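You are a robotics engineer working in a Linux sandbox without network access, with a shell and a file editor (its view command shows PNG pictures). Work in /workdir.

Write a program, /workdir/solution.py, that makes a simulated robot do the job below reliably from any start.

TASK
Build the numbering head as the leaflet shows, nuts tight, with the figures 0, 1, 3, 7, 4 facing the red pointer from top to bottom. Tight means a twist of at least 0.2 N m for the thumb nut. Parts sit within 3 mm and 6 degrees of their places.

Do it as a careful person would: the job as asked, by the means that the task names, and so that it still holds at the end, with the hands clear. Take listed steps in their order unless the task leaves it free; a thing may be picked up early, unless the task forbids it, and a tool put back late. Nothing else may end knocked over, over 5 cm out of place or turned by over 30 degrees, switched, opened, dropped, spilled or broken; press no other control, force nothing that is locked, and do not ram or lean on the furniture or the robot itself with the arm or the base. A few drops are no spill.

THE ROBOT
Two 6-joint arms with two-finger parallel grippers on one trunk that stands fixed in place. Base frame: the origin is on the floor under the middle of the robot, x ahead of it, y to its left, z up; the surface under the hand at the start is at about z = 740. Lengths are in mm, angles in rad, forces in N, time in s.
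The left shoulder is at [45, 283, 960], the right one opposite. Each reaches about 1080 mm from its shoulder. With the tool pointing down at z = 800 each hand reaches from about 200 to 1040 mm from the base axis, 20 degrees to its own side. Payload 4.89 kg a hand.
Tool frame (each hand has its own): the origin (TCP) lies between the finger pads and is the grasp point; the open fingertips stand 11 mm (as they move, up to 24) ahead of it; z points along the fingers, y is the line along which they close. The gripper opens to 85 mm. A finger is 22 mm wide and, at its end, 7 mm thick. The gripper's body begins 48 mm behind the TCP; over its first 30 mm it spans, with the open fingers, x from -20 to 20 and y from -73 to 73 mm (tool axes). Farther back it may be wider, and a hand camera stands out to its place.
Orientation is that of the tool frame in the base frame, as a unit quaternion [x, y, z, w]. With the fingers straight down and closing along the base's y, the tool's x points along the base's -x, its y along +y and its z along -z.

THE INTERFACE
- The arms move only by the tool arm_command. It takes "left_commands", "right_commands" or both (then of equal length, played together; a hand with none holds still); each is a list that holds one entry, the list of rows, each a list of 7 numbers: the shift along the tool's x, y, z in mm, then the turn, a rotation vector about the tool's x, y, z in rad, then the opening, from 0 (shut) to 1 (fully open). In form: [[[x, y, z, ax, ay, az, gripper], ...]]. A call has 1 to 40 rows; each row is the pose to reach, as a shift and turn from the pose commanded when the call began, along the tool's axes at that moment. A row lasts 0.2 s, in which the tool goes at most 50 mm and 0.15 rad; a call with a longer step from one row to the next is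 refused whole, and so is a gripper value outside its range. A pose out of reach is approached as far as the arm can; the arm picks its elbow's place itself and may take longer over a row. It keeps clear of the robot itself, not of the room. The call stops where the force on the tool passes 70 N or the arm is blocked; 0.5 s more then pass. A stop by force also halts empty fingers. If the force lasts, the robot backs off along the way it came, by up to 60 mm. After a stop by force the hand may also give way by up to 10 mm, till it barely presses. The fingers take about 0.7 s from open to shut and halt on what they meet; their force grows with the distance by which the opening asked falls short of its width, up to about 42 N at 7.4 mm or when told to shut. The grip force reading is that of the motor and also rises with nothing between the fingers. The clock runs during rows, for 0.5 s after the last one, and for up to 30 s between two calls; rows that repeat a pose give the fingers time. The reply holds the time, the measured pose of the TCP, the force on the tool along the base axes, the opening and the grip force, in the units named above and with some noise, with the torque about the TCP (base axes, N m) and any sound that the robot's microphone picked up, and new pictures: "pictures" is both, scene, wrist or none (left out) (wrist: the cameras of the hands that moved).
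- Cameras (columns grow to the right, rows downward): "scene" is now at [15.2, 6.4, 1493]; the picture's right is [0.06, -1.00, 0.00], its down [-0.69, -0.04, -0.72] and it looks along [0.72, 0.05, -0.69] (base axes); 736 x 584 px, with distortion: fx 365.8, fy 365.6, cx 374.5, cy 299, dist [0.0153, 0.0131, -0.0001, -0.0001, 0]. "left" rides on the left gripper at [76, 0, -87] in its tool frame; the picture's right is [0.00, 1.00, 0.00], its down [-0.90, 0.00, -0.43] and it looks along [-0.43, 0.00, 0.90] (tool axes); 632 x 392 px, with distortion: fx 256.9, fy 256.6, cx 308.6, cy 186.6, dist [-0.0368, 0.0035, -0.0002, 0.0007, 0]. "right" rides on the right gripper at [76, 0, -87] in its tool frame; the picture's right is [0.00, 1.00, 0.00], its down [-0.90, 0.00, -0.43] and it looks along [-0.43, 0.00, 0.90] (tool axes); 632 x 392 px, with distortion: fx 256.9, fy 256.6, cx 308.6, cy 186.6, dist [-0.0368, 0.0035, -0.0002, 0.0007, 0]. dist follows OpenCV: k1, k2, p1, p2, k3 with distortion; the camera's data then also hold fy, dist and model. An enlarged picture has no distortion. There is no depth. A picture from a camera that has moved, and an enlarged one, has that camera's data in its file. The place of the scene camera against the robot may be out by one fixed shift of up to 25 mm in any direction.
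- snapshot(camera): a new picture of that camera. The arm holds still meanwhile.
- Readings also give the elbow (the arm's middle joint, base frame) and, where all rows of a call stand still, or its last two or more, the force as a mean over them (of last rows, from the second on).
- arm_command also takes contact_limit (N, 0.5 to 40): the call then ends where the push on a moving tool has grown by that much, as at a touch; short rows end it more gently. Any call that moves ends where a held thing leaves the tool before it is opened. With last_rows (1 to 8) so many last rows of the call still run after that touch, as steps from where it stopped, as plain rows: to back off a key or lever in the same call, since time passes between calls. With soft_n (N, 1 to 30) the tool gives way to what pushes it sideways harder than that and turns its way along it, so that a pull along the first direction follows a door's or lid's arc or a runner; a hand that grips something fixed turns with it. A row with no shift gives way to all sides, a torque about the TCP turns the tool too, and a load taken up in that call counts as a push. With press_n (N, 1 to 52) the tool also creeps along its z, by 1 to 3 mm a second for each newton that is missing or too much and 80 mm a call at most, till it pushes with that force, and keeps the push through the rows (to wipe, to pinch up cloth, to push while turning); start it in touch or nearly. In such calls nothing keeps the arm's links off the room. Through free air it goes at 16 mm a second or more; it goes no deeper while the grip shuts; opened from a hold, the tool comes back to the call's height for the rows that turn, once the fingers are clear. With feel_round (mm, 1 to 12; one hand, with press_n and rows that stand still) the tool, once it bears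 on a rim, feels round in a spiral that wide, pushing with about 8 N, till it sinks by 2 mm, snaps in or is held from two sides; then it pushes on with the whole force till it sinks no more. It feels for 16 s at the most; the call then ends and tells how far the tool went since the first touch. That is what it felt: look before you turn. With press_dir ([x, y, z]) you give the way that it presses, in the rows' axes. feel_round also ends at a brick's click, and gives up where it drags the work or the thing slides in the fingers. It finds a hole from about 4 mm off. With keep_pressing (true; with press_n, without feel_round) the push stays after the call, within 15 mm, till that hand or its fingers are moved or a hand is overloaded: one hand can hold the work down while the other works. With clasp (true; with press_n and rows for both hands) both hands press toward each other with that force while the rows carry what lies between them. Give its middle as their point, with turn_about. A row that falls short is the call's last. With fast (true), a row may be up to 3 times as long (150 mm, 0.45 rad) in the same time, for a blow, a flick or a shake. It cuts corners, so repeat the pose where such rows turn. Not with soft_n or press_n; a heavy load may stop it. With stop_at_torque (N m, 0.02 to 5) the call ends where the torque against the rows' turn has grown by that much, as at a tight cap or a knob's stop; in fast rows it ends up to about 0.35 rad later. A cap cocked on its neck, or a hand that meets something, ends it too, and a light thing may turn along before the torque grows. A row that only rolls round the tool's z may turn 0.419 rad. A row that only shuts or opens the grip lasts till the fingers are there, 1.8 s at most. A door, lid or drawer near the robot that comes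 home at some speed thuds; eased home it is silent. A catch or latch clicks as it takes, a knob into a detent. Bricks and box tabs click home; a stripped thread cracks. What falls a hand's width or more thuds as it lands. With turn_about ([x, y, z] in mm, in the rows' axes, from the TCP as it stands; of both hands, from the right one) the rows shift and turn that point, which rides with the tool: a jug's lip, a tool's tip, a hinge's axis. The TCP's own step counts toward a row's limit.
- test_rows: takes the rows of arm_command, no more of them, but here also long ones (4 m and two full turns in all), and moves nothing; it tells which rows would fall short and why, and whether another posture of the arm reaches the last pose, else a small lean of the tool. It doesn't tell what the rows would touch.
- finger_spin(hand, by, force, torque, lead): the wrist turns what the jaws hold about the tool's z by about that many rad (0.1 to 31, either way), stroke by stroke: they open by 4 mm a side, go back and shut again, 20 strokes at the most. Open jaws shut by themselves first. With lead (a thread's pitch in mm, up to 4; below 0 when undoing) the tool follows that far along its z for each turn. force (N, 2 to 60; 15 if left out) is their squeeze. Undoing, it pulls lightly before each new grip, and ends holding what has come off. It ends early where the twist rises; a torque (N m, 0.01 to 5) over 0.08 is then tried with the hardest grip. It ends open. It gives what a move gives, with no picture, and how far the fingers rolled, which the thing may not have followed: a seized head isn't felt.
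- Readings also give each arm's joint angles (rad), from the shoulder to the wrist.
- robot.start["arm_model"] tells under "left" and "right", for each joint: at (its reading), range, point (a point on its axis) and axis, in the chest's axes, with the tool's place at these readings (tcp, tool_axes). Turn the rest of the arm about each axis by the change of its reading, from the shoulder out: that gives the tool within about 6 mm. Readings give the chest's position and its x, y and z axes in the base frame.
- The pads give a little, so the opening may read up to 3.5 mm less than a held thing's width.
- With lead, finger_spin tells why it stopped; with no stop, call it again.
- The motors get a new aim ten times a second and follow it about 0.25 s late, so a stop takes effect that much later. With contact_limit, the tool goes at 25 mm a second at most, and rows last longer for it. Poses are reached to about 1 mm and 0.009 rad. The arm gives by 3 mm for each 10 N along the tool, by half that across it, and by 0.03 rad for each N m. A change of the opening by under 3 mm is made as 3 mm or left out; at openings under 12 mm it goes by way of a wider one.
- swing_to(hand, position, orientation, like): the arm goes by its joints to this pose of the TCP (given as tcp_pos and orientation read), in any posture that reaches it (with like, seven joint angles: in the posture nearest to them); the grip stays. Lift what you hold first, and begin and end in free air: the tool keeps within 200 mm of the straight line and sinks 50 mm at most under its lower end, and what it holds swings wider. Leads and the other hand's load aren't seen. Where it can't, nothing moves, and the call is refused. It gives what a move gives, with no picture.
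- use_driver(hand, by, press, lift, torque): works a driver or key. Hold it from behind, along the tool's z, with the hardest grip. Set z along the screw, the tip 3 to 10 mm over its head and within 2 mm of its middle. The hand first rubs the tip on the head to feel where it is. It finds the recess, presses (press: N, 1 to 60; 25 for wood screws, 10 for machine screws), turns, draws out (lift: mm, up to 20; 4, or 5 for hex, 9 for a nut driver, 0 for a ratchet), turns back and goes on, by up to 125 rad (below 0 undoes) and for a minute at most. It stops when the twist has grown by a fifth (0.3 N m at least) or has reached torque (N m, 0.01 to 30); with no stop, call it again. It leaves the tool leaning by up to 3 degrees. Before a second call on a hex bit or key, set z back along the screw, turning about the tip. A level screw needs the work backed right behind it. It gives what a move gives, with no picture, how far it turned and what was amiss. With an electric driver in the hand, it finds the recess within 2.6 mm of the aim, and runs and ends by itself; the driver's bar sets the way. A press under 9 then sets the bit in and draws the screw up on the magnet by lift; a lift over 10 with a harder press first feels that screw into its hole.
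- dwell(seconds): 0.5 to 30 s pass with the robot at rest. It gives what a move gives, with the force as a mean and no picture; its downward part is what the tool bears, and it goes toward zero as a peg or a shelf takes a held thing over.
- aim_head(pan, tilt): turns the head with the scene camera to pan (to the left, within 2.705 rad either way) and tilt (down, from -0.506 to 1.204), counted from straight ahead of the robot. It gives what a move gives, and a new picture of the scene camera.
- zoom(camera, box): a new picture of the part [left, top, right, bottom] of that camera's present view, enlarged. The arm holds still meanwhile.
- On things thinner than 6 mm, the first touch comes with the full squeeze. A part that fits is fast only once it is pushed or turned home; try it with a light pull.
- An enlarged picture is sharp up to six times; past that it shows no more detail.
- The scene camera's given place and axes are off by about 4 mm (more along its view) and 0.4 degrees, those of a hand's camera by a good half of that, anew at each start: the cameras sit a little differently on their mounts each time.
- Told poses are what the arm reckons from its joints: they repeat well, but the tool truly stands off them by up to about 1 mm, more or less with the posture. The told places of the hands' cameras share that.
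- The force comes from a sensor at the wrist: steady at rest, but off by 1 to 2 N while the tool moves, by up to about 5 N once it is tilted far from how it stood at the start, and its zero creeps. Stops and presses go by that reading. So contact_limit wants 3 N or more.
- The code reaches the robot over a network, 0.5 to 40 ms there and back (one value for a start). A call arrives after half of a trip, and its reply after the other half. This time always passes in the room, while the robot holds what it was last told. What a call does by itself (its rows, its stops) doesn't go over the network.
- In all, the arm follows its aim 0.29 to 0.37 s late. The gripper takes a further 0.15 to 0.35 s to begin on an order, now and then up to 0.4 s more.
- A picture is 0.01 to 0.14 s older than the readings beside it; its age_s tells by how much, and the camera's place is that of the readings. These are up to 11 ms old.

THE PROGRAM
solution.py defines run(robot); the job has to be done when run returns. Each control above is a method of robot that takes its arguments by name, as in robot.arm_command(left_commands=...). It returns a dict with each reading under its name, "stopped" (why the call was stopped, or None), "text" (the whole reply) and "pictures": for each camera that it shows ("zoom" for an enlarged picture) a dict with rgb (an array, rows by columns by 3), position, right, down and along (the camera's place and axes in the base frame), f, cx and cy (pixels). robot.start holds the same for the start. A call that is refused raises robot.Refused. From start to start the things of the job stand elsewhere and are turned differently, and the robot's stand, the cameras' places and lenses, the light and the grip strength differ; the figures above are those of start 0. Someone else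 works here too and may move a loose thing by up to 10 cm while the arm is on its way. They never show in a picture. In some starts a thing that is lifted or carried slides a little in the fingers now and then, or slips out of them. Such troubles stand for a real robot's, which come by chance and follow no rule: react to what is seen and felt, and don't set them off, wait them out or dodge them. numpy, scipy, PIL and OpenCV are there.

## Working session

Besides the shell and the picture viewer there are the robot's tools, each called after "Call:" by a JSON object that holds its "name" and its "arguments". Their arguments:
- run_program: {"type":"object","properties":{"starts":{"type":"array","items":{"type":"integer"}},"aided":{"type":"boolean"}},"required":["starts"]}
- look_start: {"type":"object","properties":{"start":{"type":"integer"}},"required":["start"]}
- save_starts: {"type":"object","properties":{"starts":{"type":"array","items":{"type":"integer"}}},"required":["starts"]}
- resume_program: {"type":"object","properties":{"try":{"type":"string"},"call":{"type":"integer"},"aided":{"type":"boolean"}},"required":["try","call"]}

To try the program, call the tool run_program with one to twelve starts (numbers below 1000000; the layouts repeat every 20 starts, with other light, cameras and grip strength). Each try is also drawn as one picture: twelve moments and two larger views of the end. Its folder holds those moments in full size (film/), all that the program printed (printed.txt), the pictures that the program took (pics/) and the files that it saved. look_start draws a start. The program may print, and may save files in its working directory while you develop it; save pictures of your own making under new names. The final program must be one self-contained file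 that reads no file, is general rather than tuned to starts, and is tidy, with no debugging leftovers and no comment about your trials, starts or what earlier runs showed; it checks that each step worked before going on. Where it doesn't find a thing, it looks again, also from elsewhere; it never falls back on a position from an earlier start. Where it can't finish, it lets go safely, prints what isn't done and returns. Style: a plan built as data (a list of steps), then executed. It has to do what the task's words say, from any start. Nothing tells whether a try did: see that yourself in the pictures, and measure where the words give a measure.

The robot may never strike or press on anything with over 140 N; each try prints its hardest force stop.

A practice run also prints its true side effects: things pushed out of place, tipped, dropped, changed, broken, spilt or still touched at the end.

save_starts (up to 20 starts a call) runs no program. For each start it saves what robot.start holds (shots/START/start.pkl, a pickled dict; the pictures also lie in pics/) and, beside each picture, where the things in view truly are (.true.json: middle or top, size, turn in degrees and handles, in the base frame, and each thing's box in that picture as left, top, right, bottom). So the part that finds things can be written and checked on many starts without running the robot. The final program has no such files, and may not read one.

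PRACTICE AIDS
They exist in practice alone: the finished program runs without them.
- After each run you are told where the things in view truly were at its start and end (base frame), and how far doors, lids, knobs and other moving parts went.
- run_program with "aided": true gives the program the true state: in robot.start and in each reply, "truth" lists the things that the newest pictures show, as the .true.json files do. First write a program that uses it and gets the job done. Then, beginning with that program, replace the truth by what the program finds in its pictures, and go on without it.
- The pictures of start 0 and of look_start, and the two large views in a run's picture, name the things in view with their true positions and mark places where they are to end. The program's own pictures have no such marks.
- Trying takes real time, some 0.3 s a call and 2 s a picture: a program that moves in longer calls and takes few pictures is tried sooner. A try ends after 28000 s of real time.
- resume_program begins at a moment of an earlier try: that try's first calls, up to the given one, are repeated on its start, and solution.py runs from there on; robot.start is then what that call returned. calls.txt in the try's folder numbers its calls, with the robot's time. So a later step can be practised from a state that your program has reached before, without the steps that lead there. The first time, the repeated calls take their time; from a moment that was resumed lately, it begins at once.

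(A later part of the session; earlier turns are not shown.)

Call:
{"name": "run_program", "arguments": {"starts": [3,6,12,15,2,11,17,9]}}

```text
start 3: the program ran to its end; ended at 2156 s after 906 calls; force stops 2, the hardest at 70 N; side effects: none; picture: runs/041_start3/film.png
truly, at the start (base frame, mm): numbering head base middle [900.0, 110.0, 805.0], turned 93.0 degrees; spacer ring middle [776.0, -177.0, 758.0], turned -112.0 degrees; figure disc middle [856.0, -49.0, 746.0], turned -83.0 degrees; spacer ring middle [832.0, -199.0, 758.0], turned -112.0 degrees; figure disc middle [831.0, 489.0, 746.0], turned 41.0 degrees; spacer ring middle [887.0, -221.0, 758.0], turned -112.0 degrees; figure disc middle [855.0, 243.0, 746.0], turned 35.0 degrees; spacer ring middle [943.0, -244.0, 758.0], turned -112.0 degrees; figure disc middle [868.0, 378.0, 746.0], turned 100.0 degrees; spacer ring middle [999.0, -266.0, 758.0], turned -112.0 degrees; figure disc middle [984.0, 448.0, 746.0], turned -87.0 degrees; distance sleeve middle [949.0, -85.0, 795.0], turned -98.0 degrees; top cheek middle [717.0, 88.0, 744.0], turned -151.0 degrees; thumb nut middle [828.0, -359.0, 747.0], turned -147.0 degrees; thumb nut middle [764.0, -102.0, 747.0], turned -109.0 degrees
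truly, at the end (base frame, mm): numbering head base middle [818.0, 156.0, 805.0], turned -30.0 degrees; spacer ring middle [811.0, 145.0, 760.0], turned 154.0 degrees; figure disc middle [811.0, 144.0, 787.0], turned 79.0 degrees; spacer ring middle [810.0, 145.0, 778.0], turned 166.0 degrees; figure disc middle [811.0, 144.0, 769.0], turned -174.0 degrees; spacer ring middle [811.0, 144.0, 796.0], turned -90.0 degrees; figure disc middle [811.0, 144.0, 823.0], turned -65.0 degrees; spacer ring middle [811.0, 144.0, 814.0], turned -87.0 degrees; figure disc middle [811.0, 144.0, 805.0], turned -137.0 degrees; figure disc middle [811.0, 144.0, 841.0], turned -30.0 degrees; distance sleeve middle [837.0, 191.0, 803.0], turned 150.0 degrees; top cheek middle [823.0, 168.0, 851.0], turned 151.0 degrees; thumb nut middle [837.0, 191.0, 863.0], turned -138.0 degrees; thumb nut middle [811.0, 144.0, 862.0], turned -129.0 degrees
put on the ring under figure 4: let go on purpose
put on the disc with figure 4: let go on purpose
put on the disc with figure 4: the figure disc can't be turned where it is
put on the disc with figure 4: the figure disc can't be turned where it is
put on the disc with figure 4: the left arm was stopped: stopped in row 12 (left hand): the force on the tool passed its limit at 70 N (the readings are from after the stop); the commanded pose is now the measured one
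put on the disc with figure 4: the left arm was stopped: stopped in row 25 (left hand): the force on the tool passed its limit at 70 N (the readings are from after the stop); the commanded pose is now the measured one
put on the ring under figure 7: let go on purpose
put on the disc with figure 7: let go on purpose
put on the ring under figure 3: let go on purpose
put on the disc with figure 3: let go on purpose
put on the ring under figure 1: let go on purpose
put on the disc with figure 1: let go on purpose
put on the ring under figure 0: let go on purpose
put on the disc with figure 0: let go on purpose
put on the sleeve: let go on purpose
put on the top cheek: let go on purpose
put on the rear nut: let go on purpose
put on the rear nut: the thumb nut isn't between the pads
put on the front nut: let go on purpose
The numbering head is built and both nuts are tight.

start 6: the program ran to its end; ended at 2257 s after 962 calls; force stops 1, the hardest at 70 N; side effects: none; picture: runs/041_start6/film.png
truly, at the start (base frame, mm): numbering head base middle [760.0, -130.0, 805.0], turned 99.0 degrees; spacer ring middle [698.0, -271.0, 758.0], turned -89.0 degrees; figure disc middle [869.0, 34.0, 746.0], turned -90.0 degrees; spacer ring middle [758.0, -270.0, 758.0], turned -89.0 degrees; figure disc middle [785.0, 143.0, 746.0], turned -56.0 degrees; spacer ring middle [818.0, -270.0, 758.0], turned -89.0 degrees; figure disc middle [864.0, 282.0, 746.0], turned 116.0 degrees; spacer ring middle [878.0, -269.0, 758.0], turned -89.0 degrees; figure disc middle [711.0, 313.0, 746.0], turned -112.0 degrees; spacer ring middle [938.0, -268.0, 758.0], turned -89.0 degrees; figure disc middle [1016.0, 323.0, 746.0], turned -51.0 degrees; distance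 sleeve middle [878.0, -101.0, 795.0], turned -94.0 degrees; top cheek middle [769.0, 7.0, 744.0], turned -99.0 degrees; thumb nut middle [640.0, -340.0, 747.0], turned 74.0 degrees; thumb nut middle [801.0, -372.0, 747.0], turned 91.0 degrees; spacer board middle [818.0, -270.0, 748.0], turned -89.0 degrees
truly, at the end (base frame, mm): numbering head base middle [792.0, -120.0, 805.0], turned 21.0 degrees; spacer ring middle [797.0, -133.0, 760.0], turned -156.0 degrees; figure disc middle [797.0, -133.0, 823.0], turned -15.0 degrees; spacer ring middle [797.0, -133.0, 778.0], turned -112.0 degrees; figure disc middle [797.0, -133.0, 769.0], turned -123.0 degrees; spacer ring middle [797.0, -133.0, 796.0], turned -93.0 degrees; figure disc middle [797.0, -133.0, 805.0], turned -87.0 degrees; spacer ring middle [797.0, -133.0, 814.0], turned -112.0 degrees; figure disc middle [797.0, -133.0, 787.0], turned 129.0 degrees; figure disc middle [797.0, -133.0, 841.0], turned 18.0 degrees; distance sleeve middle [777.0, -82.0, 803.0], turned 117.0 degrees; top cheek middle [787.0, -107.0, 851.0], turned -159.0 degrees; thumb nut middle [778.0, -82.0, 863.0], turned 78.0 degrees; thumb nut middle [797.0, -133.0, 862.0], turned 159.0 degrees
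put on the ring under figure 4: let go on purpose
put on the disc with figure 4: the figure disc isn't where it was
put on the disc with figure 4: let go on purpose
put on the disc with figure 4: the right arm was stopped: stopped in row 10 (right hand): the force on the tool passed its limit at 70 N (the readings are from after the stop); the commanded pose is now the measured one
put on the disc with figure 4: the figure disc slipped out of the fingers
put on the ring under figure 7: let go on purpose
put on the disc with figure 7: let go on purpose
put on the disc with figure 7: the figure disc slipped out of the fingers
put on the ring under figure 3: let go on purpose
put on the disc with figure 3: let go on purpose
put on the disc with figure 3: the figure disc slipped out of the fingers
put on the ring under figure 1: let go on purpose
put on the disc with figure 1: let go on purpose
put on the ring under figure 0: let go on purpose
put on the disc with figure 0: let go on purpose
put on the sleeve: let go on purpose
put on the top cheek: let go on purpose
put on the rear nut: let go on purpose
put on the front nut: let go on purpose
put on the front nut: the thumb nut isn't on its post
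put on the front nut: the thumb nut isn't where it was
put on the front nut: the thumb nut slipped out of the fingers
The numbering head is built and both nuts are tight.

start 12: the program ran to its end; ended at 2093 s after 899 calls; force stops 0; side effects: nh disc2 was dropped, not set down; nh disc0 was dropped, not set down; nh disc1 was dropped, not set down; nh disc3 was dropped, not set down; picture: runs/041_start12/film.png
truly, at the start (base frame, mm): numbering head base middle [789.0, 65.0, 805.0], turned -7.0 degrees; spacer ring middle [645.0, -190.0, 758.0], turned -90.0 degrees; figure disc middle [728.0, 296.0, 746.0], turned 29.0 degrees; spacer ring middle [705.0, -189.0, 758.0], turned -90.0 degrees; figure disc middle [667.0, 517.0, 746.0], turned 82.0 degrees; spacer ring middle [765.0, -189.0, 758.0], turned -90.0 degrees; figure disc middle [862.0, 321.0, 746.0], turned 100.0 degrees; spacer ring middle [825.0, -189.0, 758.0], turned -90.0 degrees; figure disc middle [783.0, 186.0, 746.0], turned -39.0 degrees; spacer ring middle [885.0, -189.0, 758.0], turned -90.0 degrees; figure disc middle [814.0, 552.0, 746.0], turned -15.0 degrees; distance sleeve middle [756.0, -104.0, 795.0], turned -65.0 degrees; top cheek middle [679.0, 88.0, 744.0], turned -156.0 degrees; thumb nut middle [790.0, -326.0, 747.0], turned -4.0 degrees; thumb nut middle [1062.0, -199.0, 747.0], turned -152.0 degrees; spacer board middle [765.0, -189.0, 748.0], turned -90.0 degrees
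truly, at the end (base frame, mm): numbering head base middle [789.0, 65.0, 805.0], turned -7.0 degrees; spacer ring middle [788.0, 52.0, 760.0], turned -101.0 degrees; figure disc middle [787.0, 51.0, 787.0], turned 101.0 degrees; spacer ring middle [787.0, 52.0, 832.0], turned -102.0 degrees; figure disc middle [788.0, 52.0, 769.0], turned -151.0 degrees; spacer ring middle [787.0, 51.0, 778.0], turned -45.0 degrees; figure disc middle [788.0, 52.0, 841.0], turned -7.0 degrees; spacer ring middle [787.0, 51.0, 796.0], turned -65.0 degrees; figure disc middle [787.0, 51.0, 805.0], turned -115.0 degrees; spacer ring middle [787.0, 51.0, 814.0], turned -44.0 degrees; figure disc middle [787.0, 52.0, 823.0], turned -43.0 degrees; distance sleeve middle [794.0, 105.0, 803.0], turned -78.0 degrees; top cheek middle [790.0, 78.0, 851.0], turned 173.0 degrees; thumb nut middle [794.0, 105.0, 863.0], turned -115.0 degrees; thumb nut middle [787.0, 52.0, 862.0], turned -22.0 degrees
put on the ring under figure 4: let go on purpose
put on the disc with figure 4: the figure disc isn't where it was
put on the disc with figure 4: let go on purpose
put on the ring under figure 7: let go on purpose
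put on the ring under figure 7: the spacer ring isn't where it was
put on the disc with figure 7: let go on purpose
put on the ring under figure 3: let go on purpose
put on the disc with figure 3: let go on purpose
put on the ring under figure 1: let go on purpose
put on the disc with figure 1: let go on purpose
put on the ring under figure 0: the spacer ring isn't where it was
put on the ring under figure 0: let go on purpose
put on the disc with figure 0: let go on purpose
put on the disc with figure 0: the figure disc slipped out of the fingers
put on the sleeve: let go on purpose
put on the top cheek: let go on purpose
put on the rear nut: let go on purpose
put on the rear nut: the thumb nut slipped out of the fingers
put on the rear nut: the thumb nut isn't on its post
put on the front nut: the thumb nut slipped out of the fingers
The numbering head is built and both nuts are tight.

start 15: the program ran to its end; ended at 2763 s after 1099 calls; force stops 0; side effects: nh sleeve was dropped, not set down; nh disc1 was dropped, not set down; nh disc4 was dropped, not set down; nh cheek was dropped, not set down; picture: runs/041_start15/film.png
truly, at the start (base frame, mm): numbering head base middle [738.0, -63.0, 805.0], turned 112.0 degrees; spacer ring middle [740.0, -344.0, 758.0], turned -96.0 degrees; figure disc middle [872.0, -30.0, 746.0], turned -158.0 degrees; spacer ring middle [800.0, -350.0, 758.0], turned -96.0 degrees; figure disc middle [744.0, 105.0, 746.0], turned -116.0 degrees; spacer ring middle [860.0, -356.0, 758.0], turned -96.0 degrees; figure disc middle [852.0, 378.0, 746.0], turned 174.0 degrees; spacer ring middle [919.0, -362.0, 758.0], turned -96.0 degrees; figure disc middle [836.0, 177.0, 746.0], turned 38.0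 degrees; spacer ring middle [979.0, -368.0, 758.0], turned -96.0 degrees; figure disc middle [708.0, 229.0, 746.0], turned 168.0 degrees; distance sleeve middle [883.0, -161.0, 795.0], turned -62.0 degrees; top cheek middle [667.0, -349.0, 744.0], turned 178.0 degrees; thumb nut middle [1085.0, -389.0, 747.0], turned 30.0 degrees; thumb nut middle [786.0, -218.0, 747.0], turned -90.0 degrees; spacer board middle [860.0, -356.0, 748.0], turned -96.0 degrees
truly, at the end (base frame, mm): numbering head base middle [749.0, -50.0, 805.0], turned 48.0 degrees; spacer ring middle [760.0, -59.0, 760.0], turned -145.0 degrees; figure disc middle [760.0, -59.0, 841.0], turned 48.0 degrees; spacer ring middle [760.0, -59.0, 778.0], turned -99.0 degrees; figure disc middle [760.0, -59.0, 787.0], turned 156.0 degrees; spacer ring middle [760.0, -59.0, 796.0], turned -98.0 degrees; figure disc middle [760.0, -59.0, 823.0], turned 12.0 degrees; spacer ring middle [760.0, -59.0, 814.0], turned 154.0 degrees; figure disc middle [759.0, -59.0, 805.0], turned -60.0 degrees; spacer ring middle [759.0, -59.0, 832.0], turned -98.0 degrees; figure disc middle [759.0, -59.0, 769.0], turned -95.0 degrees; distance sleeve middle [719.0, -23.0, 803.0], turned -92.0 degrees; top cheek middle [739.0, -41.0, 852.0], turned 49.0 degrees; thumb nut middle [719.0, -23.0, 863.0], turned 3.0 degrees
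put on the ring under figure 4: let go on purpose
put on the disc with figure 4: let go on purpose
put on the disc with figure 4: the right arm didn't get there
put on the disc with figure 4: the figure disc slipped out of the fingers
put on the ring under figure 7: let go on purpose
put on the disc with figure 7: let go on purpose
put on the ring under figure 3: let go on purpose
put on the disc with figure 3: let go on purpose
put on the ring under figure 1: let go on purpose
put on the disc with figure 1: let go on purpose
put on the ring under figure 0: let go on purpose
put on the disc with figure 0: let go on purpose
put on the sleeve: let go on purpose
put on the top cheek: let go on purpose
put on the rear nut: let go on purpose
put on the front nut: let go on purpose
put on the front nut: no thumb nut is found
put on the front nut: no thumb nut is found
put on the front nut: no thumb nut is found
put on the front nut: no thumb nut is found
put on the front nut: no thumb nut is found
put on the front nut: no thumb nut is found
Not done: put on the front nut; tighten the front nut

start 2: the program ran to its end; ended at 1762 s after 727 calls; force stops 0; side effects: nh cheek was dropped, not set down; nh disc0 was dropped, not set down; nh disc4 was dropped, not set down; nh disc3 was dropped, not set down; nh sleeve was dropped, not set down; picture: runs/041_start2/film.png
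truly, at the start (base frame, mm): numbering head base middle [823.0, -78.0, 805.0], turned -30.0 degrees; spacer ring middle [686.0, -350.0, 758.0], turned -85.0 degrees; figure disc middle [781.0, 153.0, 746.0], turned -11.0 degrees; spacer ring middle [745.0, -344.0, 758.0], turned -85.0 degrees; figure disc middle [736.0, 231.0, 746.0], turned -178.0 degrees; spacer ring middle [805.0, -338.0, 758.0], turned -85.0 degrees; figure disc middle [662.0, -16.0, 746.0], turned -122.0 degrees; spacer ring middle [865.0, -333.0, 758.0], turned -85.0 degrees; figure disc middle [922.0, 231.0, 746.0], turned 163.0 degrees; spacer ring middle [925.0, -327.0, 758.0], turned -85.0 degrees; figure disc middle [811.0, 336.0, 746.0], turned -50.0 degrees; distance sleeve middle [865.0, -220.0, 795.0], turned -99.0 degrees; top cheek middle [659.0, -125.0, 744.0], turned 29.0 degrees; thumb nut middle [785.0, -214.0, 747.0], turned 47.0 degrees; thumb nut middle [782.0, -504.0, 747.0], turned 35.0 degrees; spacer board middle [805.0, -338.0, 748.0], turned -85.0 degrees
truly, at the end (base frame, mm): numbering head base middle [824.0, -78.0, 805.0], turned -29.0 degrees; spacer ring middle [817.0, -90.0, 760.0], turned -85.0 degrees; figure disc middle [817.0, -90.0, 805.0], turned -137.0 degrees; spacer ring middle [817.0, -90.0, 778.0], turned 131.0 degrees; figure disc middle [817.0, -90.0, 787.0], turned 78.0 degrees; spacer ring middle [816.0, -90.0, 796.0], turned -80.0 degrees; figure disc middle [817.0, -90.0, 769.0], turned -173.0 degrees; spacer ring middle [816.0, -90.0, 814.0], turned -86.0 degrees; figure disc middle [817.0, -90.0, 841.0], turned -29.0 degrees; figure disc middle [817.0, -90.0, 823.0], turned -65.0 degrees; distance sleeve middle [843.0, -43.0, 803.0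], turned -118.0 degrees; top cheek middle [830.0, -66.0, 851.0], turned 150.0 degrees; thumb nut middle [843.0, -43.0, 863.0], turned 31.0 degrees; thumb nut middle [817.0, -90.0, 862.0], turned -43.0 degrees
put on the ring under figure 4: let go on purpose
put on the disc with figure 4: let go on purpose
put on the ring under figure 7: let go on purpose
put on the disc with figure 7: let go on purpose
put on the ring under figure 3: let go on purpose
put on the disc with figure 3: let go on purpose
put on the ring under figure 1: let go on purpose
put on the disc with figure 1: let go on purpose
put on the ring under figure 0: let go on purpose
put on the disc with figure 0: let go on purpose
put on the sleeve: let go on purpose
put on the top cheek: let go on purpose
put on the rear nut: let go on purpose
put on the front nut: let go on purpose
The numbering head is built and both nuts are tight.

start 11: the program ran to its end; ended at 2516 s after 1106 calls; force stops 0; side effects: nh sleeve was dropped, not set down; nh disc0 was dropped, not set down; nh disc1 was dropped, not set down; picture: runs/041_start11/film.png
truly, at the start (base frame, mm): numbering head base middle [804.0, 45.0, 805.0], turned 88.0 degrees; spacer ring middle [770.0, -184.0, 758.0], turned -90.0 degrees; figure disc middle [721.0, 401.0, 746.0], turned -49.0 degrees; spacer ring middle [830.0, -185.0, 758.0], turned -90.0 degrees; figure disc middle [766.0, 178.0, 746.0], turned 105.0 degrees; spacer ring middle [890.0, -185.0, 758.0], turned -90.0 degrees; figure disc middle [917.0, 189.0, 746.0], turned 80.0 degrees; spacer ring middle [950.0, -185.0, 758.0], turned -90.0 degrees; figure disc middle [836.0, 259.0, 746.0], turned 150.0 degrees; spacer ring middle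 [1010.0, -186.0, 758.0], turned -90.0 degrees; figure disc middle [836.0, 450.0, 746.0], turned -97.0 degrees; distance sleeve middle [921.0, -34.0, 795.0], turned -82.0 degrees; top cheek middle [891.0, -117.0, 744.0], turned 92.0 degrees; thumb nut middle [734.0, -107.0, 747.0], turned -142.0 degrees; thumb nut middle [1026.0, -366.0, 747.0], turned 33.0 degrees
truly, at the end (base frame, mm): numbering head base middle [788.0, 84.0, 805.0], turned 58.0 degrees; spacer ring middle [799.0, 77.0, 760.0], turned -121.0 degrees; figure disc middle [800.0, 77.0, 841.0], turned 58.0 degrees; spacer ring middle [799.0, 77.0, 832.0], turned -100.0 degrees; figure disc middle [799.0, 77.0, 787.0], turned 168.0 degrees; spacer ring middle [799.0, 77.0, 778.0], turned -82.0 degrees; figure disc middle [799.0, 77.0, 823.0], turned 22.0 degrees; figure disc middle [799.0, 77.0, 769.0], turned -85.0 degrees; figure disc middle [800.0, 77.0, 805.0], turned -50.0 degrees; distance sleeve middle [753.0, 105.0, 803.0], turned 104.0 degrees; top cheek middle [776.0, 92.0, 851.0], turned 58.0 degrees; thumb nut middle [754.0, 105.0, 863.0], turned -38.0 degrees; thumb nut middle [800.0, 77.0, 862.0], turned -104.0 degrees
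put on the ring under figure 4: let go on purpose
put on the disc with figure 4: the figure disc slipped out of the fingers
put on the disc with figure 4: let go on purpose
put on the disc with figure 4: the figure disc slipped out of the fingers
put on the disc with figure 4: the figure disc doesn't sit right
put on the disc with figure 4: the figure disc can't be turned where it is
put on the ring under figure 7: let go on purpose
put on the ring under figure 7: the spacer ring isn't between the pads
put on the disc with figure 7: let go on purpose
put on the disc with figure 7: the figure disc slipped out of the fingers
put on the disc with figure 7: the figure disc slipped out of the fingers
put on the ring under figure 3: the figure disc can't be turned where it is
put on the ring under figure 3: let go on purpose
put on the disc with figure 3: let go on purpose
put on the ring under figure 1: let go on purpose
put on the disc with figure 1: let go on purpose
put on the ring under figure 0: the spacer ring isn't between the pads
put on the ring under figure 0: let go on purpose
put on the ring under figure 0: the spacer ring isn't between the pads
put on the ring under figure 0: the spacer ring slipped out of the fingers
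put on the disc with figure 0: let go on purpose
put on the sleeve: let go on purpose
put on the sleeve: the distance sleeve slipped out of the fingers
put on the sleeve: the base isn't where it was
put on the top cheek: let go on purpose
put on the rear nut: let go on purpose
put on the front nut: let go on purpose
put on the front nut: the thumb nut slipped out of the fingers
The numbering head is built and both nuts are tight.

start 17: the program ran to its end; ended at 2261 s after 979 calls; force stops 0; side effects: none; picture: runs/041_start17/film.png
truly, at the start (base frame, mm): numbering head base middle [816.0, 16.0, 805.0], turned -127.0 degrees; spacer ring middle [734.0, -207.0, 758.0], turned -92.0 degrees; figure disc middle [821.0, 160.0, 746.0], turned 30.0 degrees; spacer ring middle [794.0, -209.0, 758.0], turned -92.0 degrees; figure disc middle [690.0, 66.0, 746.0], turned -95.0 degrees; spacer ring middle [854.0, -210.0, 758.0], turned -92.0 degrees; figure disc middle [742.0, 340.0, 746.0], turned 150.0 degrees; spacer ring middle [914.0, -212.0, 758.0], turned -92.0 degrees; figure disc middle [907.0, 422.0, 746.0], turned 113.0 degrees; spacer ring middle [974.0, -213.0, 758.0], turned -92.0 degrees; figure disc middle [770.0, 480.0, 746.0], turned -30.0 degrees; distance sleeve middle [871.0, -119.0, 795.0], turned -75.0 degrees; top cheek middle [776.0, -383.0, 744.0], turned 115.0 degrees; thumb nut middle [925.0, -299.0, 747.0], turned 63.0 degrees; thumb nut middle [840.0, -281.0, 747.0], turned -52.0 degrees; spacer board middle [854.0, -210.0, 748.0], turned -92.0 degrees
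truly, at the end (base frame, mm): 
put on the ring under figure 4: let go on purpose
put on the disc with figure 4: let go on purpose
put on the ring under figure 7: let go on purpose
put on the disc with figure 7: let go on purpose
put on the ring under figure 3: let go on purpose
put on the ring under figure 3: the spacer ring isn't where it was
put on the disc with figure 3: let go on purpose
put on the disc with figure 3: the figure disc slipped out of the fingers
put on the ring under figure 1: let go on purpose
put on the ring under figure 1: the spacer ring slipped out of the fingers
put on the disc with figure 1: the figure disc slipped out of the fingers
put on the disc with figure 1: let go on purpose
put on the ring under figure 0: the spacer ring isn't where it was
put on the ring under figure 0: the spacer ring isn't where it was
put on the ring under figure 0: the spacer ring isn't where it was
put on the ring under figure 0: the spacer ring isn't where it was
put on the ring under figure 0: the spacer ring isn't where it was
put on the ring under figure 0: the spacer ring isn't where it was
put on the ring under figure 0: the spacer ring isn't where it was
Not done: put on the ring under figure 0; put on the disc with figure 0; put on the sleeve; check the top disc; put on the top cheek; put on the rear nut; tighten the rear nut; put on the front nut; tighten the front nut

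start 9: the program ran to its end; ended at 3556 s after 1514 calls; force stops 0; side effects: none; picture: runs/041_start9/film.png
truly, at the start (base frame, mm): numbering head base middle [698.0, 75.0, 805.0], turned 95.0 degrees; spacer ring middle [769.0, -140.0, 758.0], turned -88.0 degrees; figure disc middle [906.0, 135.0, 746.0], turned 107.0 degrees; spacer ring middle [829.0, -139.0, 758.0], turned -88.0 degrees; figure disc middle [671.0, 205.0, 746.0], turned 147.0 degrees; spacer ring middle [889.0, -137.0, 758.0], turned -88.0 degrees; figure disc middle [738.0, 306.0, 746.0], turned -10.0 degrees; spacer ring middle [949.0, -135.0, 758.0], turned -88.0 degrees; figure disc middle [797.0, 183.0, 746.0], turned 108.0 degrees; spacer ring middle [1009.0, -133.0, 758.0], turned -88.0 degrees; figure disc middle [791.0, 550.0, 746.0], turned 127.0 degrees; distance sleeve middle [857.0, -34.0, 795.0], turned -98.0 degrees; top cheek middle [755.0, -27.0, 744.0], turned 92.0 degrees; thumb nut middle [784.0, -318.0, 747.0], turned 25.0 degrees; thumb nut middle [674.0, -268.0, 747.0], turned 68.0 degrees; spacer board middle [889.0, -137.0, 748.0], turned -88.0 degrees
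truly, at the end (base frame, mm): numbering head base middle [737.0, 65.0, 805.0], turned 26.0 degrees; spacer ring middle [755.0, -33.0, 750.0], turned -86.0 degrees; figure disc middle [906.0, 135.0, 746.0], turned 107.0 degrees; spacer ring middle [743.0, 52.0, 760.0], turned -150.0 degrees; figure disc middle [743.0, 52.0, 823.0], turned -10.0 degrees; figure disc middle [743.0, 53.0, 769.0], turned -114.0 degrees; figure disc middle [743.0, 53.0, 805.0], turned -82.0 degrees; figure disc middle [743.0, 52.0, 787.0], turned 135.0 degrees; distance sleeve middle [857.0, -34.0, 795.0], turned -98.0 degrees; top cheek middle [755.0, -28.0, 744.0], turned 94.0 degrees; thumb nut middle [784.0, -318.0, 747.0], turned 25.0 degrees; thumb nut middle [674.0, -268.0, 747.0], turned 68.0 degrees
put on the ring under figure 4: let go on purpose
put on the ring under figure 4: the spacer ring isn't where it was
put on the disc with figure 4: let go on purpose
put on the disc with figure 4: the figure disc slipped out of the fingers
put on the ring under figure 7: let go on purpose
put on the disc with figure 7: let go on purpose
put on the disc with figure 7: the figure disc slipped out of the fingers
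put on the ring under figure 3: the figure disc can't be turned where it is
put on the ring under figure 3: let go on purpose
put on the disc with figure 3: let go on purpose
put on the ring under figure 1: let go on purpose
put on the ring under figure 1: the left arm was stopped: stopped in row 2 (left hand): the held thing left the tool; the commanded pose is now the measured one
put on the disc with figure 1: let go on purpose
put on the ring under figure 0: the spacer ring isn't where it was
put on the ring under figure 0: the spacer ring isn't where it was
put on the ring under figure 0: the spacer ring isn't where it was
put on the ring under figure 0: the spacer ring isn't where it was
put on the ring under figure 0: the spacer ring isn't where it was
put on the ring under figure 0: the spacer ring isn't where it was
put on the ring under figure 0: the spacer ring isn't where it was
Not done: put on the ring under figure 0; put on the disc with figure 0; put on the sleeve; check the top disc; put on the top cheek; put on the rear nut; tighten the rear nut; put on the front nut; tighten the front nut
```

```bash
cd /workdir && cp dev/final.py solution.py; for s in 6 15; do echo "== $s"; n=$(grep -n "TWIST" runs/041_start$s/log.txt | head -1 | cut -d: -f1); m=$(grep -n "STEP put on the ring under figure 7" runs/041_start$s/log.txt | cut -d: -f1); sed -n "$n,${m}p" runs/041_start$s/log.txt | grep -v "survey\|newcomers\| read \| plain " | cut -c1-170 | tail -32; done
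```

```text
== 6
134 t288 seat disc[ 772.59 -128.03  769.19] y-159.7 a[ 0.2 -0.1] 0.09 disc[ 771.94 -127.99  769.5 ] y-145.0 a[0. 0.]
135 t288 seat disc[ 772.7  -128.97  818.68] y-127.1 a[0.  0.5] 0.20 disc[ 771.94 -127.99  769.5 ] y-145.0 a[0. 0.]
135 t288 grasp right [713.68 131.41 765.53  -1.22  -0.63] 64.80 True
138 t296 part disc[713.48 132.89 747.43] y17.9 a[0. 0.] 0.98
138 t296 grasp right [714.87 128.57 765.53  -1.26  -0.63] 64.80 True
140 t299 part disc[713.6  132.8  747.14] y18.0 a[0. 0.] 0.99
140 t299 grasp right [714.99 128.53 765.53  -1.26  -0.63] 64.80 True
142 t304 grip [-0.19 -0.53  0.27] 46.90 [0.5, 2.4, -2.2]
143 t306 TWIST 4.40
145 t310 base base[ 757.82 -127.53  749.26] y-1.0 a[ 0. -0.] 0.92
146 t310 held disc[-7.08 -0.03 17.95] y90.0 a[33.6  0.1] 0.96 disc[-6.98  0.   17.99] y89.9 a[33.7 -0. ]
148 t313 over [ -0.05  -0.4  111.31]
149 t318 lowered 763.31 [0.05 0.2  0.31] [-0.3, 1.8, -0.6]
152 t322 base base[ 758.22 -127.82  749.2 ] y-1.0 a[-0.1 -0. ] 0.91
153 t322 seat disc[ 772.52 -127.9   770.12] y-123.3 a[-0.3  0.3] 0.77 disc[ 771.93 -128.11  769.5 ] y-145.0 a[0. 0.]
157 t333 base base[ 757.83 -126.81  749.34] y-0.6 a[ 0.1 -0.1] 0.86
159 t341 grip [-0.58 -0.56 -0.4 ] 46.90 [-0.1, 3.4, -2.4]
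160 t346 stopped arm_command stopped in row 22 (right hand): the held thing left the tool; the comm
160 t346 TROUBLE the figure disc slipped out of the fingers
167 t355 base base[ 771.76 -132.29  748.97] y4.1 a[0.1 0. ] 0.35
167 t355 base base[ 790.33 -119.79  750.02] y-69.8 a[0.1 0.2] 0.81
170 t371 base base[ 792.25 -120.03  748.65] y-69.6 a[-0.  -0.3] 0.86
171 t371 seat disc[ 797.31 -133.42  769.51] y148.3 a[ 0.1 -0.2] 0.71 disc[ 797.12 -133.74  769.5 ] y146.4 a[0. 0.]
174 t379 base base[ 792.36 -119.74  749.31] y-69.4 a[ 0.1 -0.2] 0.84
176 t387 grip [-0.09  0.34 -0.02] 46.90 [1.0, 1.5, -3.8]
180 t393 base base[ 792.1  -120.3   749.31] y-69.7 a[0.1 0. ] 0.85
181 t393 seat disc[ 797.51 -133.61  770.14] y145.7 a[0.1 0. ] 0.80 disc[ 797.23 -133.37  769.5 ] y146.3 a[0. 0.]
184 t401 base base[ 792.93 -119.86  749.08] y-69.3 a[-0.  -0.3] 0.86
186 t409 grip [-0.07  0.08  0.05] 46.90 [-0.5, 0.0, -2.8]
190 t417 base base[ 792.03 -120.13  749.29] y-69.6 a[ 0.2 -0. ] 0.84
191 t417 seat disc[ 797.42 -133.9   769.98] y146.4 a[ 0.2 -0. ] 0.83 disc[ 797.31 -133.26  769.5 ] y146.4 a[0. 0.]
191 t417 STEP put on the ring under figure 7
== 15
126 t274 seat disc[736.57 -65.88 771.12] y-123.8 a[0.2 0.1] 0.09 disc[736.   -65.44 769.5 ] y-123.2 a[0. 0.]
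127 t274 seat disc[737.16 -66.67 825.43] y-130.9 a[ 0.1 -0.2] 0.22 disc[736.   -65.44 769.5 ] y-123.2 a[0. 0.]
127 t274 grasp left [718.84 228.23 765.53   0.06  -0.63] 64.80 True
131 t289 part disc[714.54 226.35 746.94] y56.6 a[0. 0.] 0.93
131 t289 grasp left [718.02 229.13 765.53   0.67  -0.63] 64.80 True
133 t293 part disc[714.46 226.33 746.63] y56.8 a[0. 0.] 0.97
133 t293 grasp left [717.9  229.1  765.53   0.68  -0.63] 64.80 True
135 t298 grip [-0.3  -0.1  -0.23] 46.90 [0.7, 1.9, 1.9]
136 t299 TWIST 4.40
138 t304 base base[722.6  -69.61 748.69] y21.2 a[-0.  -0.1] 0.92
139 t304 held disc[-7.23  0.3  17.72] y158.1 a[33.5 -0.2] 0.92 disc[-7.71  0.   17.5 ] y158.0 a[33.9 -0.1]
141 t306 over [ -0.16  -0.42 112.3 ]
142 t312 lowered 763.20 [-0.56 -0.12  0.2 ] [0.2, 0.8, 2.3]
145 t315 base base[722.63 -69.89 748.98] y21.2 a[-0.  -0.1] 0.90
146 t315 seat disc[735.32 -64.72 769.7 ] y-137.1 a[-0.1 -0.2] 0.79 disc[735.63 -65.04 769.5 ] y-122.8 a[0. 0.]
151 t332 base base[722.07 -69.55 749.06] y21.2 a[-0.   0.2] 0.75
153 t340 grip [ 0.84 -0.04  0.13] 46.90 [0.0, 0.8, 0.4]
154 t345 stopped arm_command stopped in row 21 (right hand): the held thing left the tool; the comm
154 t345 TROUBLE the figure disc slipped out of the fingers
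161 t354 base base[736.92 -61.12 748.88] y14.7 a[-0.1  0. ] 0.33
161 t354 base base[749.64 -49.1  749.22] y-41.7 a[-0.1  0. ] 0.85
164 t370 base base[749.8  -49.12 748.93] y-41.6 a[-0.1 -0. ] 0.83
165 t370 seat disc[760.35 -58.62 770.1 ] y168.4 a[-0.2  0.2] 0.70 disc[760.01 -58.51 769.5 ] y174.4 a[0. 0.]
168 t379 base base[748.92 -48.94 748.66] y-41.8 a[-0.1  0.1] 0.71
170 t387 grip [ 0.74 -0.29  0.21] 46.90 [0.2, 0.8, 0.1]
174 t393 base base[749.75 -48.38 748.48] y-41.5 a[0. 0.] 0.85
175 t393 seat disc[759.85 -58.41 769.91] y170.9 a[ 0.  -0.1] 0.79 disc[760.27 -57.58 769.5 ] y174.5 a[0. 0.]
178 t401 base base[749.25 -50.1  748.8 ] y-41.7 a[-0.1  0.2] 0.80
180 t409 grip [-0.47  0.12 -0.03] 46.90 [0.6, 0.3, 0.1]
184 t416 base base[749.33 -49.4  749.02] y-41.8 a[ 0.1 -0. ] 0.88
185 t416 seat disc[759.6  -59.24 769.8 ] y174.3 a[0.3 1.4] 0.79 disc[759.88 -58.73 769.5 ] y174.2 a[0. 0.]
185 t416 STEP put on the ring under figure 7
```

```bash
cd /workdir && for s in 3; do echo "== $s"; n=$(grep -n "TWIST" runs/041_start$s/log.txt | head -1 | cut -d: -f1); m=$(grep -n "STEP put on the ring under figure 7" runs/041_start$s/log.txt | cut -d: -f1); sed -n "$n,${m}p" runs/041_start$s/log.txt | grep -v "survey\|newcomers\| read \| plain \| grasp \| part " | cut -c1-170 | tail -52; done
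```

```text
== 3
167 t335 rest [709.23 -61.61 765.73   0.32   0.63]
177 t352 base base[796.39 145.95 748.97] y-29.5 a[ 0.  -0.1] 0.32
177 t352 base base[799.38 150.64 750.52] y-58.5 a[-0.1 -0. ] 0.77
180 t368 base base[800.   151.56 749.04] y-58.0 a[-0.2  0. ] 0.90
181 t368 seat disc[807.53 139.99 768.58] y170.6 a[ 0.1 -0. ] 0.08 disc[806.97 139.73 769.5 ] y158.0 a[0. 0.]
182 t368 seat disc[807.89 140.5  806.93] y172.6 a[-0.2 -0. ] 0.19 disc[806.97 139.73 769.5 ] y158.0 a[0. 0.]
184 t373 base base[799.26 151.4  749.02] y-58.1 a[0.2 0.2] 0.81
185 t373 seat disc[806.92 139.5  769.3 ] y169.7 a[-0.1  0.2] 0.08 disc[806.97 139.92 769.5 ] y157.9 a[0. 0.]
186 t373 seat disc[807.1  138.99 804.37] y147.1 a[ 0.  -0.2] 0.17 disc[806.97 139.92 769.5 ] y157.9 a[0. 0.]
195 t397 grip [0.04 0.03 0.07] 46.80 [-0.4, 1.2, 0.2]
196 t398 TWIST 4.40
198 t402 base base[800.91 150.65 749.43] y-58.7 a[0.  0.3] 0.81
199 t402 held disc[ 7.26 -0.04 17.94] y-89.9 a[-33.8  -0.3] 0.89 disc[ 7.39  0.   17.75] y-90.0 a[-33.6  -0.3]
201 t405 over [  0.85  -0.13 112.23]
202 t411 stopped arm_command stopped in row 6 (right hand): the force on the tool changed by as muc
202 t411 lowered 763.43 [0.15 0.37 0.43] [-0.4, 1.1, 0.8]
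205 t414 base base[800.47 151.34 749.2 ] y-58.5 a[0.1 0.3] 0.80
206 t414 seat disc[808.01 139.11 770.27] y142.8 a[0.1 0.2] 0.76 disc[808.06 139.97 769.5 ] y157.5 a[0. 0.]
211 t432 base base[800.32 151.7  748.54] y-58.1 a[-0.3  0.1] 0.82
213 t440 grip [ 0.59 -0.03  0.13] 46.80 [-0.1, -1.4, -0.1]
217 t446 base base[800.01 152.83 748.63] y-58.2 a[-0.3 -0.2] 0.71
218 t446 seat disc[807.04 140.77 769.41] y175.7 a[-0.2 -0.2] 0.76 disc[806.84 140.48 769.5 ] y157.8 a[0. 0.]
220 t451 base base[800.17 152.48 748.86] y-58.2 a[-0.2 -0.2] 0.73
222 t459 grip [-0.48 -0.72  0.51] 46.80 [-0.8, 0.0, 0.4]
223 t465 stopped arm_command stopped in row 25 (left hand): the force on the tool passed its limit 
223 t465 TROUBLE the left arm was stopped: stopped in row 25 (left hand): the force on the tool passed its limit at 70 N (the readings are from after the stop); the comma
223 t465 rest [709.44 -56.56 766.11  -0.65   0.47]
233 t481 base base[803.2  153.81 748.93] y-51.3 a[ 0.  -0.1] 0.32
233 t481 base base[817.46 154.82 750.14] y-119.7 a[-0.  -0.1] 0.83
236 t497 base base[817.85 156.19 748.71] y-119.6 a[-0.3  0. ] 0.85
237 t497 seat disc[810.92 144.21 771.94] y96.2 a[-0.1 -0.2] 0.07 disc[810.34 144.06 769.5 ] y96.4 a[0. 0.]
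238 t497 seat disc[810.47 144.02 857.49] y78.7 a[0.3 0.3] 0.17 disc[810.34 144.06 769.5 ] y96.4 a[0. 0.]
240 t502 base base[817.1  155.58 749.1 ] y-119.6 a[0.1 0.2] 0.90
241 t502 seat disc[810.45 143.34 768.34] y108.9 a[ 0.1 -0.2] 0.10 disc[810.36 143.9  769.5 ] y96.4 a[0. 0.]
242 t502 seat disc[810.72 142.85 817.59] y96.7 a[-0.2  0.1] 0.24 disc[810.36 143.9  769.5 ] y96.4 a[0. 0.]
249 t520 grip [0.03 0.08 0.27] 46.80 [-0.2, -0.9, 0.4]
250 t521 TWIST 4.40
252 t525 base base[817.15 155.49 749.  ] y-119.5 a[0.  0.1] 0.91
253 t525 held disc[-7.7   0.23 18.14] y157.9 a[33.6 -0. ] 0.98 disc[-7.7   0.   18.03] y157.8 a[33.6 -0.1]
255 t527 over [ -0.15   0.12 111.8 ]
256 t533 lowered 763.30 [0.15 0.02 0.3 ] [-0.6, -0.3, 0.1]
259 t536 base base[817.28 155.7  749.33] y-119.6 a[0.1 0.2] 0.90
260 t536 seat disc[810.59 143.3  769.91] y81.8 a[-0.3  0.3] 0.78 disc[810.58 143.85 769.5 ] y96.4 a[0. 0.]
263 t544 base base[818.01 155.03 748.97] y-119.6 a[-0.1  0.3] 0.86
265 t552 grip [0.11 0.47 0.29] 46.80 [1.0, -1.8, 0.7]
269 t558 base base[818.25 155.52 748.81] y-119.9 a[-0.3  0.1] 0.74
270 t558 seat disc[811.28 142.78 769.43] y115.2 a[-0.4  0.1] 0.81 disc[810.63 143.61 769.5 ] y96.1 a[0. 0.]
273 t564 base base[817.91 154.84 748.97] y-119.5 a[0.  0.3] 0.85
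275 t572 grip [-0.18 -0.41  0.25] 46.80 [0.7, -2.3, 0.2]
279 t579 base base[818.05 155.71 748.97] y-119.7 a[-0.3  0. ] 0.85
280 t579 seat disc[811.3  143.21 769.86] y95.8 a[-0.3  0.1] 0.83 disc[810.57 143.57 769.5 ] y96.3 a[0. 0.]
280 t579 STEP put on the ring under figure 7
```

```bash
cd /workdir && for s in 9 17; do echo "== $s"; n=$(grep -n "STEP put on the ring under figure 0" runs/041_start$s/log.txt | head -1 | cut -d: -f1); sed -n "$n,+52p" runs/041_start$s/log.txt | grep -v " read \| seat \| base base" | cut -c1-260 | sed 's/leaflet.*board[^a]*a\[0. 0.\]//'; done
```

```text
== 9
746 t1488 STEP put on the ring under figure 0
763 t1504 survey base[737.83  65.17 748.61] y-63.7 a[-0.  0.]  disc[905.62 135.67 746.5 ] y14.4 a[0. 0.] nut[ 675.23 -268.33  747.  ] y0.3 a[0. 0.] nut[ 784.95 -31
763 t1504 newcomers [754. -32.   0.] [1070.  170.    0.] [1004.    2.    0.] [1098.  368.    0.] [1064.    8.    0.] [1096.  270.    0.] [1046.  302.    0.] [1008.  146.    0.] [1106.   44.    0.] [992. 198.   0.] [1042.  364.    0.] [956.  28.   0.]
765 t1514 part ring[755.48 -33.17 751.37] y0.1 a[0. 0.] 0.82
765 t1514 grasp right [755.48 -33.17 768.9    1.83   0.  ] 44 True
768 t1518 plain nut[755.37 -33.24 746.2 ] y-0.5 a[-0.3  0.1] 0.47 any ring[755.16 -32.85 749.38] y-51.5 a[  8.5 -18.9] 0.45
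768 t1518 part nut[755.37 -33.24 746.2 ] y-0.5 a[0. 0.] 0.47
768 t1518 TROUBLE the spacer ring isn't where it was
774 t1526 survey base[737.84  65.12 748.57] y-63.7 a[-0.1  0. ]  disc[905.79 135.67 746.5 ] y14.2 a[0. 0.] nut[ 675.32 -268.39  747.  ] y0.3 a[0. 0.] nut[ 785.01 -
774 t1526 newcomers [754. -32.   0.] [1072.  170.    0.] [1004.    4.    0.] [1100.  368.    0.] [1064.    8.    0.] [1098.  270.    0.] [1056.  304.    0.] [1002.  146.    0.] [1040.  364.    0.] [1024.  196.    0.] [956.  30.   0.] [1106.   44.    0.]
789 t1547 survey base[737.83  65.13 748.58] y-63.7 a[-0.1  0. ]  disc[905.67 135.67 746.5 ] y14.1 a[0. 0.] nut[ 675.33 -268.36  747.  ] y0.3 a[0. 0.] nut[ 785.06 -
789 t1547 newcomers [754. -32.   0.] [1070.  170.    0.] [1004.    2.    0.] [1098.  368.    0.] [1064.    8.    0.] [1096.  270.    0.] [1046.  302.    0.] [1008.  146.    0.] [1106.   44.    0.] [992. 198.   0.] [1042.  364.    0.] [956.  28.   0.]
792 t1558 part ring[755.46 -32.84 750.99] y-0.0 a[0. 0.] 0.82
797 t1572 plain ring[1036.3   142.89  741.94] y0.2 a[0.7 0.1] 0.00 any ring[1039.62  136.57  752.66] y84.2 a[ 6.8 51.4] 0.00
797 t1572 part ring[1036.3   142.89  741.94] y0.2 a[0. 0.] 0.00
799 t1576 plain ring[998.05  -1.18 741.82] y-0.1 a[ 0.2 -0.3] 0.00 any ring[1040.25  -16.25  750.69] y83.1 a[ 4.3 39.8] 0.00
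799 t1576 part ring[998.05  -1.18 741.82] y-0.1 a[0. 0.] 0.00
803 t1590 plain ring[755.16 -32.74 748.87] y-0.4 a[ 0.  -1.1] 0.28 any ring[754.73 -31.41 746.31] y-51.6 a[  7.7 -15.7] 0.76
803 t1590 part ring[754.73 -31.41 746.31] y-51.6 a[  7.7 -15.7] 0.72
806 t1604 plain ring[730.17  50.87 742.56] y-0.0 a[-0.1  0.1] 0.30 any ring[730.44  48.23 770.64] y0.0 a[52.9  0. ] 0.00
806 t1604 part ring[730.17  50.87 742.56] y-0.0 a[0. 0.] 0.30
808 t1610 plain ring[751.76 128.74 742.62] y-0.0 a[0.1 0.2] 0.19 any ring[714.24  90.54 770.67] y140.0 a[-43.9  36.8] 0.00
808 t1610 part ring[751.76 128.74 742.62] y-0.0 a[0. 0.] 0.19
811 t1618 plain nut[726.07  56.07 838.5 ] y-0.0 a[-0.4 -0.3] 0.40 any ring[736.46  40.7  807.  ] y160.0 a[-53.8  19.6] 0.00
811 t1618 part nut[726.07  56.07 838.5 ] y-0.0 a[0. 0.] 0.40
813 t1626 plain nut[770.09  32.8  836.48] y-0.3 a[ 0.4 -0.6] 0.43 any ring[743.01  42.76 801.28] y-51.4 a[ 13.7 -17.1] 0.00
813 t1626 part nut[770.09  32.8  836.48] y-0.3 a[0. 0.] 0.43
816 t1642 plain nut[755.72 -33.04 746.94] y0.2 a[-0.2 -0.3] 0.57 any ring[755.18 -30.71 745.59] y-51.7 a[  7. -16.] 0.69
816 t1642 part ring[755.18 -30.71 745.59] y-51.7 a[  7. -16.] 0.65
820 t1656 plain ring[1036.61  142.75  742.04] y0.3 a[ 0.4 -0. ] 0.00 any ring[1039.93  136.48  752.62] y84.6 a[ 6.2 51.4] 0.00
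820 t1656 part ring[1036.61  142.75  742.04] y0.3 a[0. 0.] 0.00
822 t1660 plain ring[998.47  -1.55 741.04] y-0.3 a[ 0.1 -0.1] 0.00 any ring[1040.07  -16.15  750.75] y83.1 a[ 4.4 39.7] 0.00
== 17
528 t1042 STEP put on the ring under figure 0
528 t1042 grasp right [834.91 -86.43 770.03  -0.82   0.  ] 44 True
534 t1058 part ring[846.13 -87.87 742.32] y-2.4 a[0. 0.] 0.87
534 t1058 grasp right [840.71 -81.98 765.33   2.31   0.  ] 44 True
537 t1069 plain ring[850.99 -86.99 742.32] y-2.4 a[0. 0.] 0.00 any ring[839.94 -94.07 757.28] y0.0 a[21.9  0. ] 0.00
537 t1069 part ring[850.99 -86.99 742.32] y-2.4 a[0. 0.] 0.00
537 t1069 TROUBLE the spacer ring isn't where it was
543 t1078 survey base[812.27  15.57 748.96] y144.0 a[0.1 0.1]  disc[822.11 161.03 746.5 ] y11.5 a[0. 0.] nut[ 839.64 -282.06  747.  ] y-0.1 a[0. 0.] ring[834.83 -
543 t1078 newcomers [ 850. -148.    0.] [868. -96.   0.]
552 t1095 survey base[812.28  15.57 748.95] y144.0 a[0.1 0.1]  disc[822.08 160.92 746.5 ] y11.8 a[0. 0.] nut[ 839.68 -282.09  747.  ] y-0.1 a[0. 0.] ring[834.81 -
552 t1095 newcomers [ 850. -148.    0.] [868. -96.   0.]
555 t1106 plain ring[ 867.33 -133.68  742.35] y-0.1 a[-0.  0.] 0.27 any ring[ 842.69 -123.54  752.86] y20.8 a[50.7 20.5] 0.48
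555 t1106 part ring[ 842.69 -123.54  752.86] y20.8 a[50.7 20.5] 0.44
557 t1112 part ring[846.1  -87.91 743.22] y-0.0 a[0. 0.] 0.93
563 t1128 plain nut[829.9   28.48 817.74] y-0.2 a[0.  0.7] 0.53 any ring[823.24 -15.77 825.  ] y100.0 a[-9.9 56.4] 0.00
563 t1128 part nut[829.9   28.48 817.74] y-0.2 a[0. 0.] 0.53
568 t1144 plain nut[789.03   3.91 765.43] y-0.2 a[-0.1  0.1] 0.23 any ring[843.93  -3.03 771.13] y0.0 a[57.3  0. ] 0.00
568 t1144 part nut[789.03   3.91 765.43] y-0.2 a[0. 0.] 0.23
572 t1158 plain ring[793.95  43.82 832.39] y-0.1 a[-0.  -0.2] 0.42 any ring[789.93  22.48 819.28] y51.4 a[13.7 17.1] 0.00
572 t1158 part ring[793.95  43.82 832.39] y-0.1 a[0. 0.] 0.42
574 t1166 plain ring[768.72  16.03 796.4 ] y0.0 a[-0.1 -0.2] 0.36 any ring[805.38   5.46 807.  ] y100.0 a[-9.9 56.4] 0.00
574 t1166 part ring[768.72  16.03 796.4 ] y0.0 a[0. 0.] 0.36
577 t1182 plain ring[ 862.61 -136.45  753.13] y0.0 a[-0.1  0.2] 0.32 any ring[ 842.28 -123.88  752.9 ] y20.7 a[50.6 20.6] 0.49
577 t1182 part ring[ 842.28 -123.88  752.9 ] y20.7 a[50.6 20.6] 0.45
577 t1182 grasp right [ 842.38 -123.84  777.57    0.39    0.31] 44 False
580 t1191 plain nut[ 841.29 -118.25  764.28] y22.3 a[50.1 19.5] 0.07 any ring[ 833.81 -105.01  760.83] y0.1 a[39.5  1.3] 0.09
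580 t1191 part nut[ 841.29 -118.25  764.28] y22.3 a[50.1 19.5] 0.07
580 t1191 TROUBLE the spacer ring isn't where it was
586 t1201 survey base[812.25  15.57 748.97] y144.0 a[0.1 0.1]  disc[822.22 160.97 746.5 ] y11.7 a[0. 0.] nut[ 839.7  -281.99  747.  ] y-0.1 a[0. 0.] ring[834.93 -
586 t1201 newcomers [ 850. -148.    0.] [868. -96.   0.]
595 t1217 survey base[812.26  15.57 748.96] y144.0 a[0.1 0.1]  disc[822.2  160.97 746.5 ] y11.7 a[0. 0.] nut[ 839.81 -282.1   747.  ] y-0.1 a[0. 0.] ring[834.92 -
595 t1217 newcomers [ 850. -148.    0.] [868. -96.   0.]
598 t1229 plain ring[ 868.26 -135.17  742.24] y-0.0 a[ 0.1 -0. ] 0.32 any ring[ 842.44 -123.59  752.82] y20.9 a[50.6 20.6] 0.46
598 t1229 part ring[ 842.44 -123.59  752.82] y20.9 a[50.6 20.6] 0.42
600 t1235 part ring[844.15 -88.55 751.07] y0.0 a[0. 0.] 0.80
606 t1250 plain ring[838.19  24.81 814.16] y-0.1 a[0.  0.2] 0.32 any ring[823.22 -15.77 825.  ] y100.0 a[-9.9 56.4] 0.00
606 t1250 part ring[838.19  24.81 814.16] y-0.1 a[0. 0.] 0.32
611 t1267 plain nut[789.68   5.31 765.49] y0.1 a[-0.  -0.1] 0.21 any ring[843.91  -3.04 771.16] y0.0 a[57.3  0. ] 0.00
611 t1267 part nut[789.68   5.31 765.49] y0.1 a[0. 0.] 0.21
615 t1281 plain nut[795.72  48.96 837.66] y0.4 a[-0.6  0.2] 0.40 any ring[789.91  22.48 819.28] y51.4 a[13.7 17.1] 0.00
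615 t1281 part nut[795.72  48.96 837.66] y0.4 a[0. 0.] 0.40
617 t1289 plain ring[769.94  15.76 795.6 ] y0.3 a[-0.1 -0.1] 0.40 any ring[805.35   5.47 807.  ] y100.0 a[-9.9 56.4] 0.00
617 t1289 part ring[769.94  15.76 795.6 ] y0.3 a[0. 0.] 0.40
```

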